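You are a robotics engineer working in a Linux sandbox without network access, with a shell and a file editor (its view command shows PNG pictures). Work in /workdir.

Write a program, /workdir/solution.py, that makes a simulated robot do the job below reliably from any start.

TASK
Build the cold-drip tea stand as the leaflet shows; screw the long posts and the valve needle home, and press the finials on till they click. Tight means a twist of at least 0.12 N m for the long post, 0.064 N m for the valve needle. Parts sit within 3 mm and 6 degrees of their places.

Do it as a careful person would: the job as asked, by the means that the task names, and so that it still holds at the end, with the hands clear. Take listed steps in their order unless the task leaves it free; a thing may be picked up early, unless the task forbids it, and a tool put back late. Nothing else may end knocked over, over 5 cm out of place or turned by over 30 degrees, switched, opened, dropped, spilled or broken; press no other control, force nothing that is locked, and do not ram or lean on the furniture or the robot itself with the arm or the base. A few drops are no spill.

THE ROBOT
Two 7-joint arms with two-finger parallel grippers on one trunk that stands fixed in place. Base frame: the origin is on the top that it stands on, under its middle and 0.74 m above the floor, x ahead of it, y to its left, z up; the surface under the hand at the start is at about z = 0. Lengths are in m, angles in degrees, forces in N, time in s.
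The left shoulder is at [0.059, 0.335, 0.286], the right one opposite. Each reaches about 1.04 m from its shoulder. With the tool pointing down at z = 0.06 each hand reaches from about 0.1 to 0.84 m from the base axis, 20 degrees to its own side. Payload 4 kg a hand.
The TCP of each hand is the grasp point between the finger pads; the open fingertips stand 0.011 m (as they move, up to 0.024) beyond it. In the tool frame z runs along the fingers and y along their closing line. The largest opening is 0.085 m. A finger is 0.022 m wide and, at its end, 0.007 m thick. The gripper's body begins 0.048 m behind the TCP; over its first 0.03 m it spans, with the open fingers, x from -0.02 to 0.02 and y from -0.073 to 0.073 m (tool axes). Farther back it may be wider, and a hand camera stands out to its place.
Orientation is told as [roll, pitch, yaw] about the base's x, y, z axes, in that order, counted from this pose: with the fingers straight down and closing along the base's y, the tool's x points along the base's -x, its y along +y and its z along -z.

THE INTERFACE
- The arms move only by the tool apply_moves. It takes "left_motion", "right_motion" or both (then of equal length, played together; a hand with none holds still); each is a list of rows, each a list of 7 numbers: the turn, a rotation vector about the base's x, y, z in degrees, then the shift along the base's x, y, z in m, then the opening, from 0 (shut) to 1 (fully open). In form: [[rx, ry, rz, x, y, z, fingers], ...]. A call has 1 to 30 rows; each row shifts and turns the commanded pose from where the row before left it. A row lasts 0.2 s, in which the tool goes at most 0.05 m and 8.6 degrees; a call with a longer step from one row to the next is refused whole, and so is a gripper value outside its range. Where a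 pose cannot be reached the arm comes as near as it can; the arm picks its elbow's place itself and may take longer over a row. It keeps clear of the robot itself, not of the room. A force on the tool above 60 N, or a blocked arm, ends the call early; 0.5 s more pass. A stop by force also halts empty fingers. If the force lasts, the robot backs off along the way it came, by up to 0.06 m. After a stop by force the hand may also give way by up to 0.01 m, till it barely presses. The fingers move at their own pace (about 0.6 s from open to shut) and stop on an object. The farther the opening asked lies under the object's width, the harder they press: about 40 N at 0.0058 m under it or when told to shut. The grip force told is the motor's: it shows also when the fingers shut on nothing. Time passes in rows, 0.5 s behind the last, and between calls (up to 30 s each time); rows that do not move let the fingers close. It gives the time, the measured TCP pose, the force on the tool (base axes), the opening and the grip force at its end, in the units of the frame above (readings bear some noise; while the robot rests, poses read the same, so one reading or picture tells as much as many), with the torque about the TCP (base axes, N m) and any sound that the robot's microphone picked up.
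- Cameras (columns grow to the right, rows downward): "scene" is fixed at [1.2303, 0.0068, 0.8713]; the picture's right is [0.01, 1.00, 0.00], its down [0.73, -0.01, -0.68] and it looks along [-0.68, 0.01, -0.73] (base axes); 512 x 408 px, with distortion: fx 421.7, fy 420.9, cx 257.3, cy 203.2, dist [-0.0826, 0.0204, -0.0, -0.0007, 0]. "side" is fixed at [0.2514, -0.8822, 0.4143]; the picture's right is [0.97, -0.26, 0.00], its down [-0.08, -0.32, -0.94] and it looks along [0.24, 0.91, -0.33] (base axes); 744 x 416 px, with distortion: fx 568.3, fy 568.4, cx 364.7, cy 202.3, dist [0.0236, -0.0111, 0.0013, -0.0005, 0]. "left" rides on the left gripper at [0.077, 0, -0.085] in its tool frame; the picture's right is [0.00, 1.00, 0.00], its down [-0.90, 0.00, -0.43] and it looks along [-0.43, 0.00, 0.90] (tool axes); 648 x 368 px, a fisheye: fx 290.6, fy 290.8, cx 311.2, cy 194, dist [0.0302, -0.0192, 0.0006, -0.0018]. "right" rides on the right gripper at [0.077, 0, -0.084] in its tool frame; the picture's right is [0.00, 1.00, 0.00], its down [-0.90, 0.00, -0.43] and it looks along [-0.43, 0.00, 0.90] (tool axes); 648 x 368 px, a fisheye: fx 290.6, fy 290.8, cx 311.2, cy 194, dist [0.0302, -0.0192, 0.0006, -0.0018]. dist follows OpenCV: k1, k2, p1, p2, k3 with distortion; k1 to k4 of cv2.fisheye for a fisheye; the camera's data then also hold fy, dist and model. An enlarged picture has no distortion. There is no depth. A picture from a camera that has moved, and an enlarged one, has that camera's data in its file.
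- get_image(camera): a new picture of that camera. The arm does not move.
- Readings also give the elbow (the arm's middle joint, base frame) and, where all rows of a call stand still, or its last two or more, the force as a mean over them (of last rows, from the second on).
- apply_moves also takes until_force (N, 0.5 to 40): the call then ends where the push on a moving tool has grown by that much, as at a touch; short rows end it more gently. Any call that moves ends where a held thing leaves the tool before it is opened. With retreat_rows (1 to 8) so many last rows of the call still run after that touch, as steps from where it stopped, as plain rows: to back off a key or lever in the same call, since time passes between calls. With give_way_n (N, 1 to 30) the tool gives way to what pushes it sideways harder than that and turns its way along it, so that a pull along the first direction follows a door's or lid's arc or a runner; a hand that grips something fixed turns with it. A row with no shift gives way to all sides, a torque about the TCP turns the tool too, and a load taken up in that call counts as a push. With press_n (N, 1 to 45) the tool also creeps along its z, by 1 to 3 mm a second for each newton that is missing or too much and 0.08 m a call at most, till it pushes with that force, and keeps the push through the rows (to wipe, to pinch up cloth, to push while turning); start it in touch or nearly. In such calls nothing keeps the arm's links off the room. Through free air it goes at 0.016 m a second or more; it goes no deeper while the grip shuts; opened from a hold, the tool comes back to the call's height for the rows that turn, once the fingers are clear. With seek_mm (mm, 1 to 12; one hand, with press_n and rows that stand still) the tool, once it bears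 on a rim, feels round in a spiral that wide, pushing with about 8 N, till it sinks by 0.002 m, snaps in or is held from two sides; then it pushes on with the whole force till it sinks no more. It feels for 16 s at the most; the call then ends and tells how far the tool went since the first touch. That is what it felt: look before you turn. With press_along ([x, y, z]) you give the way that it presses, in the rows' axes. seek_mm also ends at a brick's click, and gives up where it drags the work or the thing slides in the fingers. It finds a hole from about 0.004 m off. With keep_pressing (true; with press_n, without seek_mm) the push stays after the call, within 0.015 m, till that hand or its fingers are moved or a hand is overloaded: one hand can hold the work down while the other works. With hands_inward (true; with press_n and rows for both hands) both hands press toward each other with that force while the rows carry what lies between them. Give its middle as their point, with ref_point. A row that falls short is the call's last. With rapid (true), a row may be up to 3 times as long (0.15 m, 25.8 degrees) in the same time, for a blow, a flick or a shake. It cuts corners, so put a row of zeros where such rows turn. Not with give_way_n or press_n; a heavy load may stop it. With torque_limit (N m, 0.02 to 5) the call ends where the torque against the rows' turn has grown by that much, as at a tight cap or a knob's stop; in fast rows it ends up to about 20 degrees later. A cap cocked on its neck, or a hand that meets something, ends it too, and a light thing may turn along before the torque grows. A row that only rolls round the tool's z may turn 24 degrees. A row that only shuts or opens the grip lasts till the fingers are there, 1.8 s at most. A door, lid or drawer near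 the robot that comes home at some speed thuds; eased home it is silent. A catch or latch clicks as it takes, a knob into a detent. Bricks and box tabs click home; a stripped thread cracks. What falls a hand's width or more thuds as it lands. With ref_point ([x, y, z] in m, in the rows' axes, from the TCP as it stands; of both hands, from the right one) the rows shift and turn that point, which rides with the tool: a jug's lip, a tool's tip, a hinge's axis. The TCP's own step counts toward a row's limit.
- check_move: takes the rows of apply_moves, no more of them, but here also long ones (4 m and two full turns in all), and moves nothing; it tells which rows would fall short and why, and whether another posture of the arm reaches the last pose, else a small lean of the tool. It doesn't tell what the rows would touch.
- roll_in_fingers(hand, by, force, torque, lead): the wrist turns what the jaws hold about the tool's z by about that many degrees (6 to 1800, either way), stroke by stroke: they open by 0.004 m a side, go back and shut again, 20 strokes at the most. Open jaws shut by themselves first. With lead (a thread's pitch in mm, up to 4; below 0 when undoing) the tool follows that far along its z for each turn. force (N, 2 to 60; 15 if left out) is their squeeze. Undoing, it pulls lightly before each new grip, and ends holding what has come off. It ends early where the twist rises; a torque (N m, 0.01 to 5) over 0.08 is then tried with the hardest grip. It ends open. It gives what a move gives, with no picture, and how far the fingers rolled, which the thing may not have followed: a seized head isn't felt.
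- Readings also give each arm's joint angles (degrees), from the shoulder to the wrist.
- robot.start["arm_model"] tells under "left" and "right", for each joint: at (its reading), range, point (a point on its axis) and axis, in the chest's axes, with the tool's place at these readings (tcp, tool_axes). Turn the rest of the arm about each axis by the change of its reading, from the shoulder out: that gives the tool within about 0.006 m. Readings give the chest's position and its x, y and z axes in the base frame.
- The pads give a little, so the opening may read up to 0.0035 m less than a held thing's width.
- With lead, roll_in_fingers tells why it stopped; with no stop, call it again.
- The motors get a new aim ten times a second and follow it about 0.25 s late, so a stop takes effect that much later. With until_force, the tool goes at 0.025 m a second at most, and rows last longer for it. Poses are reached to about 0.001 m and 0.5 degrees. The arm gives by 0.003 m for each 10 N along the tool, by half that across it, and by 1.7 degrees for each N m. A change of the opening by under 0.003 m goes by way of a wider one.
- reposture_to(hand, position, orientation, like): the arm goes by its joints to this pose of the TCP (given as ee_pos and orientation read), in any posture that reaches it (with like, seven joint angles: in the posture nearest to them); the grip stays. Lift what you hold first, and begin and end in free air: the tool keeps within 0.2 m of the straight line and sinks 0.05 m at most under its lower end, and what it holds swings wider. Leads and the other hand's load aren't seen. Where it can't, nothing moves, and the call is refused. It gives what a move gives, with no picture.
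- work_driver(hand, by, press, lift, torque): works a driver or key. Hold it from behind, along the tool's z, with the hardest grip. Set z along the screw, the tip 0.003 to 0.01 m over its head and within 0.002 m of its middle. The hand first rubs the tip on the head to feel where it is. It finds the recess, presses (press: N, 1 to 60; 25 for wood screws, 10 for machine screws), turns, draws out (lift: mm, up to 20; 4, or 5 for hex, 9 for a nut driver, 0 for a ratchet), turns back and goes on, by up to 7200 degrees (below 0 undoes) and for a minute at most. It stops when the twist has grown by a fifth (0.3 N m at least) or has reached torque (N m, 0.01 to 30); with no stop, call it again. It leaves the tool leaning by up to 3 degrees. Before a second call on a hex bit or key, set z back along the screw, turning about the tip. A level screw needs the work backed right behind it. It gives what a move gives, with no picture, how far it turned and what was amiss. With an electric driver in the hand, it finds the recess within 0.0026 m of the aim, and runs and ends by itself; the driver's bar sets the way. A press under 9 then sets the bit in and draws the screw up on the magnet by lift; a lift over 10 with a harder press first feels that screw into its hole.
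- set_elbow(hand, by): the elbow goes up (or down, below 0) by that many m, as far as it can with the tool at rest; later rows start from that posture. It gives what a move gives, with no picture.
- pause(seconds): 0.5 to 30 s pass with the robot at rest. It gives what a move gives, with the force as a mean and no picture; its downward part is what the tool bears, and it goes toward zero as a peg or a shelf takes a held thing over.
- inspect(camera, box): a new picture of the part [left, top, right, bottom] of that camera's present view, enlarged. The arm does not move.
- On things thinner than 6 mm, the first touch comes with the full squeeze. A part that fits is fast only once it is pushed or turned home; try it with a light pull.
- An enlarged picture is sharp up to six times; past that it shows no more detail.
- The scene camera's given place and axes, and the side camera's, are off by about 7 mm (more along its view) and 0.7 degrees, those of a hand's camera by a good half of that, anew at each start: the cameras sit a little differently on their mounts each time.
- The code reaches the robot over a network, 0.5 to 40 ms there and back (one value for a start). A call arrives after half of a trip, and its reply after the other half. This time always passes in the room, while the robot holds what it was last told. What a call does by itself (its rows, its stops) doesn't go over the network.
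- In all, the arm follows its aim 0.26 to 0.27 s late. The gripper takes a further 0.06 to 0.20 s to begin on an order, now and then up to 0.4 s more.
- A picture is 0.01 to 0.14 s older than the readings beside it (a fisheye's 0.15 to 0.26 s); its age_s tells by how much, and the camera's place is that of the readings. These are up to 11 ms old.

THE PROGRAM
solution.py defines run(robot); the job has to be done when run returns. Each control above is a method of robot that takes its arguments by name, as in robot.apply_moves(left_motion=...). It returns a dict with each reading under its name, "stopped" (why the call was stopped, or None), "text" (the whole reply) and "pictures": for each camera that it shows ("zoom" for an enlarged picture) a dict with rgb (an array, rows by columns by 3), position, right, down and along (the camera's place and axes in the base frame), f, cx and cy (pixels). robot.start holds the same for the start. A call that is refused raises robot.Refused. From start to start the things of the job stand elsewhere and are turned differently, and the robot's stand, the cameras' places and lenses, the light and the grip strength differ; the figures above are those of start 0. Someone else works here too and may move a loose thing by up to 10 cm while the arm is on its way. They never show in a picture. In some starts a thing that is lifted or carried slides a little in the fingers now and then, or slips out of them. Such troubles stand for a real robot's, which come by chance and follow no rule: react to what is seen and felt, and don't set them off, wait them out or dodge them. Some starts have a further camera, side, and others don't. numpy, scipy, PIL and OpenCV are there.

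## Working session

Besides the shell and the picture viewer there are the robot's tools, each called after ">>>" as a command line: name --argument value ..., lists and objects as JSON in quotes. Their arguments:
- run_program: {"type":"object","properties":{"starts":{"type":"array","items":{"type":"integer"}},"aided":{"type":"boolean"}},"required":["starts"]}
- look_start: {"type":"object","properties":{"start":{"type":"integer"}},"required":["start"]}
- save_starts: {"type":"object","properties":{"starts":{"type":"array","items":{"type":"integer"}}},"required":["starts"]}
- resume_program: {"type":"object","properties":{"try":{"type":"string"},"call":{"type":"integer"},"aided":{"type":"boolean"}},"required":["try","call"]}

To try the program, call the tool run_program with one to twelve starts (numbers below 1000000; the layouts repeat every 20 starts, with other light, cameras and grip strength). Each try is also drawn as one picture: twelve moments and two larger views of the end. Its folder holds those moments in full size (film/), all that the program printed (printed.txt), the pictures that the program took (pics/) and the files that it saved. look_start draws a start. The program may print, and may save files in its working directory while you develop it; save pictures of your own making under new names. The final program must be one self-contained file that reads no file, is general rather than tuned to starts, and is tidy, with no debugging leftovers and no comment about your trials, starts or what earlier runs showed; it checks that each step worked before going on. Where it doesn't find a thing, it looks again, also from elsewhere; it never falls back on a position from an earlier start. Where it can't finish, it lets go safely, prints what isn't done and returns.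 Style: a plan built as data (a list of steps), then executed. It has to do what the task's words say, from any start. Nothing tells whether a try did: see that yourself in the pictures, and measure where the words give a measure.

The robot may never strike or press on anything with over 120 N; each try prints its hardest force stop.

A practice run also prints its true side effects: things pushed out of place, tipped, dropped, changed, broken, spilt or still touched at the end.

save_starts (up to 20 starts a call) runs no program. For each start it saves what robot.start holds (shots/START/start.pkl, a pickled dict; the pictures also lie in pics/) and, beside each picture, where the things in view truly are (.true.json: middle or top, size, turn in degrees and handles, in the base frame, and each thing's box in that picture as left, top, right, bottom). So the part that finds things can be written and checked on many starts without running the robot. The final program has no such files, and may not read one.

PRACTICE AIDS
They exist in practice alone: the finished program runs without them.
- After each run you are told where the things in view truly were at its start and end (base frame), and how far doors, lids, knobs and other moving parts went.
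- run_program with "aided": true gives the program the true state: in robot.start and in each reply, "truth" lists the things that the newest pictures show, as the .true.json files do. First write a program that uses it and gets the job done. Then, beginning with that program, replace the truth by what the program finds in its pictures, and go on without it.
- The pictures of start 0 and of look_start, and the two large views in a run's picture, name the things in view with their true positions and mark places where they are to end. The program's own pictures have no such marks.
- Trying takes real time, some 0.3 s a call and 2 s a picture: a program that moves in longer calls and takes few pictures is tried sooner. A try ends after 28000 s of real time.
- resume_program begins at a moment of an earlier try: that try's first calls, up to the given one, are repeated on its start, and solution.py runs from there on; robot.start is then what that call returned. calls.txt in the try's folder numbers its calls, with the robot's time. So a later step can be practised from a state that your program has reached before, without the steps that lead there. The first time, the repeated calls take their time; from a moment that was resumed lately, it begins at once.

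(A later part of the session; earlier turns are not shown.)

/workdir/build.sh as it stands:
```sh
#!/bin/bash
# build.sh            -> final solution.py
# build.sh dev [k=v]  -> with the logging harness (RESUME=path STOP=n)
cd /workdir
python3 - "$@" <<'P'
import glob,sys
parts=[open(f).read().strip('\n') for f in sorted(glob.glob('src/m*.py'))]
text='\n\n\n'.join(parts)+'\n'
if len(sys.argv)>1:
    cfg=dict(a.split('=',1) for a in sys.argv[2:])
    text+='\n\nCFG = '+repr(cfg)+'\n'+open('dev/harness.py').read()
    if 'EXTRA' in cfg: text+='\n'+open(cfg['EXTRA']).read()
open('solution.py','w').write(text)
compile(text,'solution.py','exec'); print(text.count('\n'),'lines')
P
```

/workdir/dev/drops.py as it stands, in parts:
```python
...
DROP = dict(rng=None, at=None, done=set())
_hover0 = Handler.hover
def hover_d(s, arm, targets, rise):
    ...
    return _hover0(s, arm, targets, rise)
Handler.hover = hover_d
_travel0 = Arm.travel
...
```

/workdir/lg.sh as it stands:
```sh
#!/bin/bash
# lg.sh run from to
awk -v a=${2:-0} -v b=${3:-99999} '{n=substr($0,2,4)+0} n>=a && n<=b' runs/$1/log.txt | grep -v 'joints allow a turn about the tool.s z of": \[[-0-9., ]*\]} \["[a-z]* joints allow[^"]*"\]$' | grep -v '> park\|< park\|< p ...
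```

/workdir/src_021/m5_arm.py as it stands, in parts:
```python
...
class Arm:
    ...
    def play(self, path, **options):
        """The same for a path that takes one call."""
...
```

```bash
cd /workdir; for r in 022_start220 022_start222 022_start226 021_start189 022_start233; do echo == $r; awk '/> carry_out coaster/{exit} /> pick|< hover|< twist|> check_fit/{print}' runs/$r/log.txt | sed 's/  */ /g' | awk '/twist/{printf "%s ", $NF; next} {print ""; print substr($0,1,140)}' | grep -v '^$'; grep -h "torque grew" runs/$r/texts.txt | head -4 | cut -c1-200; done; W=200 ./lg.sh 022_start226 535 575 | grep -v genexpr
```

```text
== 022_start220
[ 67 101.8] > pick left long post(251.9,-80.5,10.0 z=(-0.000,-0.000,1.000) h-0.1)s0.63 Grasp(t0 o40 held(0.0,0.0,91.2 z=(0.000,0.000,-1.000)
[ 77 118.3] < hover left list24 0.025 = [(537.4,106.3,30.0 z=(-0.000,-0.000,1.000) h90.0),view77] cpu0.1
cpu0.0 cpu0.0 cpu0.0 cpu0.0 cpu0.0 cpu0.0 cpu0.0 cpu0.0 
[ 113 224.2] > check_fit job(st4 m0 t1438)
[ 118 229.3] > pick left long post(202.0,-129.8,10.0 z=(0.000,-0.000,1.000) h-0.2)s0.61 Grasp(t0 o40 held(0.0,0.0,91.2 z=(0.000,0.000,-1.000
[ 129 250.8] < hover left list24 0.025 = [(431.9,-0.6,30.0 z=(-0.000,-0.000,1.000) h29.9),view129] cpu0.1
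cpu0.0 cpu0.0 cpu0.0 cpu0.0 cpu0.0 cpu0.0 cpu0.0 cpu0.0 
[ 164 357.2] > check_fit job(st4 m0 t1440)
stopped in row 29 (left hand): the torque grew by the amount asked; the commanded pose is now the measured one 
stopped in row 7 (left hand): the torque grew by the amount asked; the commanded pose is now the measured one 
stopped in row 29 (left hand): the torque grew by the amount asked; the commanded pose is now the measured one 
stopped in row 7 (left hand): the torque grew by the amount asked; the commanded pose is now the measured one 
== 022_start222
[ 66 105.8] > pick left long post(263.6,-74.8,10.0 z=(0.000,-0.000,1.000) h0.1)s0.71 Grasp(t0 o40 held(0.0,0.0,91.2 z=(0.000,0.000,-1.000) h
[ 76 122.0] < hover left list24 0.025 = [(462.9,157.0,30.0 z=(-0.000,0.000,1.000) h88.7),view76] cpu0.1
cpu0.0 cpu0.0 cpu0.0 cpu0.0 cpu0.0 cpu0.0 cpu0.0 cpu0.0 
[ 111 226.8] > check_fit job(st4 m0 t1434)
[ 116 232.0] > pick left long post(214.4,-125.3,10.0 z=(0.000,0.000,1.000) h-0.0)s0.62 Grasp(t0 o40 held(0.0,0.0,91.2 z=(0.000,0.000,-1.000)
[ 129 259.7] < hover left list24 0.025 = [(566.5,48.0,30.0 z=(0.000,0.000,1.000) h28.7),view129] cpu0.2
cpu0.0 cpu0.0 cpu0.0 cpu0.0 cpu0.0 cpu0.0 cpu0.0 cpu0.0 
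[ 164 366.1] > check_fit job(st4 m0 t1435)
stopped in row 28 (left hand): the torque grew by the amount asked; the commanded pose is now the measured one 
stopped in row 7 (left hand): the torque grew by the amount asked; the commanded pose is now the measured one 
stopped in row 28 (left hand): the torque grew by the amount asked; the commanded pose is now the measured one 
stopped in row 7 (left hand): the torque grew by the amount asked; the commanded pose is now the measured one 
== 022_start226
[ 85 136.5] > pick left long post(251.8,-79.7,10.0 z=(0.000,-0.000,1.000) h-0.1)s0.72 Grasp(t0 o40 held(0.0,0.0,91.2 z=(0.000,0.000,-1.000) 
[ 95 153.1] < hover left list24 0.025 = [(571.9,212.1,30.0 z=(0.000,0.000,1.000) h97.5),view95] cpu0.1
cpu0.0 cpu0.0 cpu0.0 cpu0.0 cpu0.0 cpu0.0 cpu0.0 cpu0.0 
[ 130 257.1] > check_fit job(st4 m0 t1433)
[ 135 262.1] > pick left long post(202.2,-129.0,10.0 z=(0.000,-0.000,1.000) h-0.1)s0.57 Grasp(t0 o40 held(0.0,0.0,91.2 z=(0.000,0.000,-1.000
[ 146 283.8] < hover left list24 0.025 = [(453.8,120.7,30.0 z=(0.000,0.000,1.000) h37.5),view146] cpu0.1
cpu0.0 cpu0.0 cpu0.0 cpu0.0 cpu0.0 cpu0.0 cpu0.0 cpu0.0 
[ 182 390.8] > check_fit job(st4 m0 t1434)
stopped in row 28 (left hand): the torque grew by the amount asked; the commanded pose is now the measured one 
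stopped in row 6 (left hand): the torque grew by the amount asked; the commanded pose is now the measured one 
stopped in row 28 (left hand): the torque grew by the amount asked; the commanded pose is now the measured one 
stopped in row 7 (left hand): the torque grew by the amount asked; the commanded pose is now the measured one 
== 021_start189
[ 95 153.3] > pick left long post(250.6,-81.3,10.0 z=(0.000,-0.000,1.000) h0.5)s0.68 Grasp(t0 o40 held(0.0,0.0,91.2 z=(0.000,0.000,-1.000) h
[ 105 169.2] < hover left list24 0.025 = [(537.3,105.6,30.0 z=(0.000,0.000,1.000) h104.8),view105] cpu0.1
cpu0.0 cpu0.0 cpu0.0 cpu0.0 cpu0.0 cpu0.0 cpu0.0 cpu0.0 
[ 141 274.2] > check_fit job(st4 m0 t1434)
[ 146 279.2] > pick left long post(201.6,-131.0,10.0 z=(-0.000,0.000,1.000) h-0.4)s0.58 Grasp(t0 o40 held(0.0,0.0,91.2 z=(0.000,0.000,-1.000
[ 162 303.4] < hover left list24 0.025 = [(431.9,-0.1,30.0 z=(0.000,-0.000,1.000) h-105.1),view162] cpu0.3
cpu0.0 cpu0.0 cpu0.0 cpu0.0 cpu0.0 cpu0.0 cpu0.0 cpu0.0 
[ 199 409.5] > check_fit job(st4 m0 t1433)
stopped in row 28 (left hand): the torque grew by the amount asked; the commanded pose is now the measured one 
stopped in row 7 (left hand): the torque grew by the amount asked; the commanded pose is now the measured one 
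stopped in row 28 (left hand): the torque grew by the amount asked; the commanded pose is now the measured one 
stopped in row 6 (left hand): the torque grew by the amount asked; the commanded pose is now the measured one 
== 022_start233
[ 67 100.9] > pick left long post(252.0,-80.9,10.0 z=(-0.000,0.000,1.000) h-0.1)s0.75 Grasp(t0 o40 held(0.0,0.0,91.2 z=(0.000,0.000,-1.000) 
[ 77 116.7] < hover left list24 0.025 = [(537.5,105.6,30.0 z=(-0.000,-0.000,1.000) h89.8),view77] cpu0.1
cpu0.0 cpu0.0 cpu0.0 cpu0.0 cpu0.0 cpu0.0 cpu0.0 cpu0.0 
[ 112 222.7] > check_fit job(st4 m0 t1434)
[ 117 227.8] > pick left long post(202.3,-130.4,10.0 z=(-0.000,-0.000,1.000) h-0.2)s0.61 Grasp(t0 o40 held(0.0,0.0,91.2 z=(0.000,0.000,-1.00
[ 130 251.0] < hover left list24 0.025 = [(431.2,0.4,30.0 z=(0.000,0.000,1.000) h-135.1),view130] cpu0.1
cpu0.0 cpu0.0 cpu0.0 cpu0.0 cpu0.0 cpu0.0 cpu0.0 cpu0.0 
[ 165 353.4] > check_fit job(st4 m0 t1433)
stopped in row 28 (left hand): the torque grew by the amount asked; the commanded pose is now the measured one 
stopped in row 7 (left hand): the torque grew by the amount asked; the commanded pose is now the measured one 
stopped in row 28 (left hand): the torque grew by the amount asked; the commanded pose is now the measured one 
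stopped in row 6 (left hand): the torque grew by the amount asked; the commanded pose is now the measured one 
[ 535 958.6] apply L n3 d[ 4.8 40.9 5. ] -> [458.4 161.4 297.3] [-0.1 0.2 82.4] w34.4 g0 F[-1. 0.4 -0.6] Tz-0.01 
[ 536 958.6] look left [454. 122. 223.] r110 dist160 f403
[ 536 958.6] fit measure_stand q0.79 d [ 0.2 0.2 -0. ] rot [0. 0. 0.]
[ 536 958.6] fit measure_seat q0.00 d [0. 0. 0.] rot [-0. 0. 0.]
[ 536 958.6] < measure_seat job(st2 m0 t0) view536 (453.7,121.7,136.0 h37.7) = (454.0,121.5,136.0 h37.7)
[ 536 958.6] fit check_fit q0.98 d [-0.1 -0.6 -0.1] rot [ 0. -0.1 0. ]
[ 536 958.6] < check_fit = None
[ 536 958.6] truth short post [ 0. -0.9 0.5] yaw -148.0 tilt 0 z [0.136, 0.223]
[ 536 958.6] < carry_out = True cpu13.4
[ 536 958.6] > carry_out shelf@0,196
[ 536 958.6] > fetch job(st0 m0 t0)
[ 536 958.6] > study shelf(374.8,-184.8,20.0 h43.0)s0.71
[ 538 961.8] apply L n12 d[ -78.9 -306.6 -158. ] -> [ 379.1 -145.1 139.1] [ 0. 0.2 82.4] w34.4 g0 F[ 0.6 -0.5 0.2] Tz0.02 
[ 539 961.8] look left [ 375. -185. 25.] r139 dist199 f395
[ 541 964.8] apply L n12 d[ -8.5 -18.2 14.4] -> [ 370.7 -164. 153.7] [ 7.8 -11.8 149.8] w34.4 g0 F[-0.4 1. -0.4] Tz-0.01 
[ 542 964.8] look left [ 375. -185. 25.] r139 dist209 f415
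[ 544 968.8] apply L n17 d[ 8.2 -5.7 0.8] -> [ 379.2 -170.7 153.4] [ 0. -24.7 -107.8] w34.4 g0 F[ 0. -0.3 -0.3] Tz-0.02 
[ 545 968.8] look left [ 375. -185. 25.] r139 dist207 f412
[ 545 968.8] < study = None
[ 545 968.8] found shelf(374.2,-185.6,20.0 h43.3)s0.85 tilt0
[ 545 968.8] truth stand shelf [-0.2 -0.4 -0. ] yaw 43.0 tilt 0 z [0.02, 0.03]
[ 545 968.8] < choose_grasp [shelf(374.2,-185.6,20.0 h43.3)s0.85] list7 [[0.000,(513.3,167.8,206.0 h37.7)],[0.000,(513.3,167.8,206.0 h-142.3)]] 0.032 = [left,shelf(374.2,-185.6,20.0 h43.3)s0.85,Grasp(
[ 545 968.8] > pick left shelf(374.2,-185.6,20.0 h43.3)s0.85 Grasp(t0 o76 held(0.0,0.0,17.3 z=(0.000,0.000,-1.000) h180.0))
[ 547 971.8] apply L n8 d[ -5.6 -16.6 -52.9] -> [ 373. -187.2 99.9] [ -0.3 0.2 -136.7] w75.5 g0 F[ 1.1 -0.1 -0.7] Tz-0.02 
[ 548 971.8] look left [ 374. -186. 25.] r119 dist173 f418
[ 548 971.8] fit confirm q0.98 d [ 0.2 -0.2 0.1] rot [-0. 0. -0.]
[ 548 971.8] < confirm left shelf(374.2,-185.6,20.0 h43.3)s0.85 = True
[ 548 971.8] truth stand shelf [-0.4 0.8 -0.1] yaw 43.0 tilt 0 z [0.02, 0.03]
[ 549 973.4] apply L n5 d[ 0.2 -1.2 -24.9] {'until_force': 4.0} -> [ 373.5 -188.4 75.6] [ -0.3 0.2 -136.6] w75.5 g0 F[ 0.3 0.7 -0.5] Tz0.02 
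[ 550 975.5] apply L n8 d[ 0.5 1. -38.9] {'until_force': 4.0} -> [ 374.5 -187.8 36.6] [ -0.3 0.2 -136.6] w75.5 g0 F[ 0.2 -0.2 0.1] Tz0.01 
[ 551 977.4] apply L n2 d[0. 0. 0.] -> [ 374.5 -188. 37. ] [ -0.3 0.1 -136.6] w57.8 g33 F[ 0. 0.8 -0.3] Tz0.03 
[ 552 979.5] apply L n8 d[ 0. 0. 65.] -> [ 374.2 -186.7 101.7] [ -0.3 0.1 -136.6] w57.8 g33 F[ 0.2 0.2 -1.5] Tz0.01 
[ 552 979.5] > insert job(st0 m0 t0)
[ 554 984.0] apply L n18 d[106.7 329.5 152.5] -> [480.9 142.5 253.6] [ -0.3 0.2 -142.2] w57.8 g33 F[ 0.5 0.1 -0.5] Tz0.03 
[ 555 984.0] look left [513. 168. 227.] r119 dist113 f324
[ 555 984.0] fit trial q0.92 d [ 0.5 -0.2 0.4] rot [-0. -0. 0.3]
[ 555 984.0] held (1.0,0.2,16.5 z=(0.002,-0.006,-1.000) h179.9)
[ 555 984.0] truth stand shelf [ 0.2 -0.1 -0.1] yaw 38.0 tilt 0 z [0.237, 0.247]
[ 555 984.0] < hover left [[0.000,(513.3,167.8,206.0 h37.7)],[0.000,(513.3,167.8,206.0 h-142.3)]] 0.032 = [(513.3,167.8,206.0 h-142.3),view555]
[ 555 984.0] fit measure_stand q0.67 d [ 0.3 -0.8 0. ] rot [ 0. 0. -0.3]
[ 555 984.0] fit measure_seat q0.92 d [ 0. -0. -0.] rot [ 0. 0. -0.]
[ 555 984.0] fit measure_seat q0.55 d [-0.2 0. 0. ] rot [ 0. 0. -0.]
[ 555 984.0] < measure_seat job(st0 m1 t0) view555 (481.8,143.1,237.1 z=(-0.001,-0.000,1.000) h-142.1) = (513.7,166.6,206.0 h37.4) cpu1.5
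[ 556 987.7] apply L n8 d[31.7 23.3 -0.4] {'until_force': 4.0} -> [513.2 166.1 254.5] [ -0.3 0.2 -142.7] w57.8 g32 F[ 0. -0.1 -0.6] Tz-0.02 
[ 557 988.6] apply L n2 d[ -0.4 -0.1 -10. ] {'until_force': 4.0} -> [512.4 165.9 243.8] [ -0.4 0.2 -142.8] w57.8 g33 F[-0.5 -0.3 -0.3] Tz0.02 
[ 558 991.5] apply L n13 d[ 0.2 0.1 -25.6] {'until_force': 4.0} -> [513.1 165.5 225.9] [ -0.3 0.2 -142.8] w57.8 g33 F[0.9 0.3 1.3] Tz-0.04 STOP  12 (left hand)
[ 559 993.0] apply L n5 d[0. 0. 0.] {'press_n': 8} -> [513.3 165.5 225.8] [ -0.2 0.2 -142.8] w57.8 g32 F[-1.3 -0.1 6.5] Tz0.00 
[ 560 1009.8] apply L n5 d[0. 0. 0.] {'press_n': 10, 'seek_mm': 4} -> [513.5 165.1 225.9] [ 0. 0.4 -143.3] w57.8 g33 F[-0.8 0.7 7.6] Tz0.15 
[ 560 1009.8] extra {'the left tool went since the first touch': [0.0001, -0.0003, 0.0001]} ['the left tool went since the first touch: [0.0001, -0.0003, 0.0001]']
[ 561 1011.3] apply L n5 d[ 0. 0. 31.3] -> [511.4 164.8 252.3] [ -0.1 0.3 -142.7] w57.8 g33 F[ 1.3 0.2 -0.5] Tz-0.02 
[ 561 1011.3] < insert TROUBLE it does not go in
[ 561 1011.3] SAY shelf: it does not go in
[ 561 1011.3] > insert job(st1 m1 t0)
[ 563 1012.3] apply L n2 d[-31.8 -23.8 0. ] -> [480.2 141.7 251.8] [ -0.4 0.3 -142.8] w57.8 g33 F[ 0.2 -0.3 -0.3] Tz-0.01 
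[ 564 1012.3] look left [514. 167. 227.] r119 dist112 f324
[ 564 1012.3] fit trial q0.86 d [ 0.1 0.1 -1.5] rot [-0. 0.2 -0.1]
[ 564 1012.3] held (1.2,0.2,18.0 z=(0.006,-0.004,-1.000) h180.0)
[ 564 1012.3] truth stand shelf [-0.3 0.6 -1.8] yaw 37.0 tilt 0 z [0.232, 0.243]
[ 564 1012.3] < hover left [[0.000,(513.6,167.0,206.0 h37.4)],[0.000,(513.6,167.0,206.0 h-142.6)]] 0.032 = [(513.6,167.0,206.0 h-142.6),view564]
[ 564 1012.3] fit measure_stand q0.69 d [-0.1 -0.3 -0.1] rot [ 0. -0. -0.3]
[ 564 1012.3] fit measure_seat q0.98 d [-0.1 -0.1 -0. ] rot [ 0. 0. -0.]
[ 564 1012.3] fit measure_seat q0.54 d [-0.1 0.1 -0. ] rot [ 0. 0. -0.]
[ 564 1012.3] < measure_seat job(st1 m2 t0) view564 (481.3,142.4,233.8 z=(0.002,-0.002,1.000) h-142.8) = (513.6,166.3,206.0 h37.2) cpu1.4
[ 565 1016.0] apply L n8 d[31.6 23.4 1.5] {'until_force': 4.0} -> [512.4 164.1 254.5] [ -0.4 0.3 -142.8] w57.8 g33 F[-1.1 0. -0.6] Tz0.03 
[ 566 1016.9] apply L n2 d[ 0.1 1.5 -8.5] {'until_force': 4.0} -> [512. 166.1 245.5] [ -0.1 0.7 -142.8] w57.8 g33 F[-0.3 1. -0.5] Tz0.03 
[ 567 1020.0] apply L n13 d[ 0.3 -0.3 -25.7] {'until_force': 4.0} -> [512.8 165.9 225.9] [ -0.1 0.4 -142.8] w57.8 g33 F[-0.7 -0.4 -0.2] Tz0.00 STOP  13 (left hand)
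[ 567 1020.0] < insert = None cpu1.5
[ 567 1020.0] > check_fit job(st2 m0 t0)
[ 568 1021.2] apply L n2 d[ 0. 0. -0.1] -> [512.8 165.9 225.8] [ -0.1 0.4 -142.8] w69.8 g0 F[ 0.8 -0.5 0.3] Tz0.00 
[ 569 1023.3] apply L n8 d[ 0. 0. 60.2] -> [511.7 166.1 285.6] [ -0.1 0.4 -142.8] w69.8 g0 F[0.1 0. 0.6] Tz-0.02 
[ 571 1024.2] apply L n2 d[-31.1 -23.4 5. ] -> [480.5 142.9 290.5] [ 0. 0.4 -142.8] w69.8 g0 F[-0.2 0.6 0. ] Tz0.03 
[ 572 1024.2] look left [514. 167. 216.] r110 dist160 f403
[ 572 1024.2] fit measure_stand q0.83 d [-0.1 -0. -0. ] rot [0. 0. 0.1]
[ 572 1024.2] fit measure_seat q0.91 d [-0. 0. -0.] rot [-0. -0. 0.]
[ 572 1024.2] fit measure_seat q0.80 d [ 0. 0. -0.] rot [-0. 0. 0.]
[ 572 1024.2] < measure_seat job(st2 m0 t0) view572 (513.5,166.7,206.0 h37.2) = (513.6,166.3,206.0 h37.2)
[ 572 1024.2] fit check_fit q0.99 d [0.2 0.5 0.6] rot [-0.5 0.1 0.1]
[ 572 1024.2] < check_fit = None
[ 572 1024.2] truth stand shelf [ 0.2 0.2 -0. ] yaw 37.0 tilt 0 z [0.206, 0.216]
[ 572 1024.2] < carry_out = True cpu4.9
[ 572 1024.2] > carry_out finial@75,206
[ 572 1024.2] > fetch job(st0 m0 t0)
[ 572 1024.2] > study finial(398.8,-70.1,10.0 h0.1)s0.65
[ 574 1027.3] apply L n11 d[-114.7 -236.8 -156.2] -> [366.3 -94.8 134.6] [ -0.1 0.2 -142.8] w69.8 g0 F[ 0.4 -0.9 0.7] Tz0.03 
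[ 575 1027.3] look left [399. -70. 20.] r54 dist199 f1103
```

```bash
cd /workdir && sed -i 's/_hover0 = Handler.hover/_hover0 = Builder.hover/; s/^Handler.hover = hover_d/Builder.hover = hover_d/' dev/drops.py && sed -i 's/odds = {.*/odds = {"plinth": 0, "tank": 0, "needle": 0.7, "lid": 0.45, "long post": 0.14, "shelf": 0.16, "short post": 0.12, "finial": 0.12}/' dev/drops.py && ./build.sh dev TROUBLES=14 CLOCK=2300 EXTRA=dev/drops.py
grep -n "hover" dev/fake.py | head
```

```text
2600 lines
```

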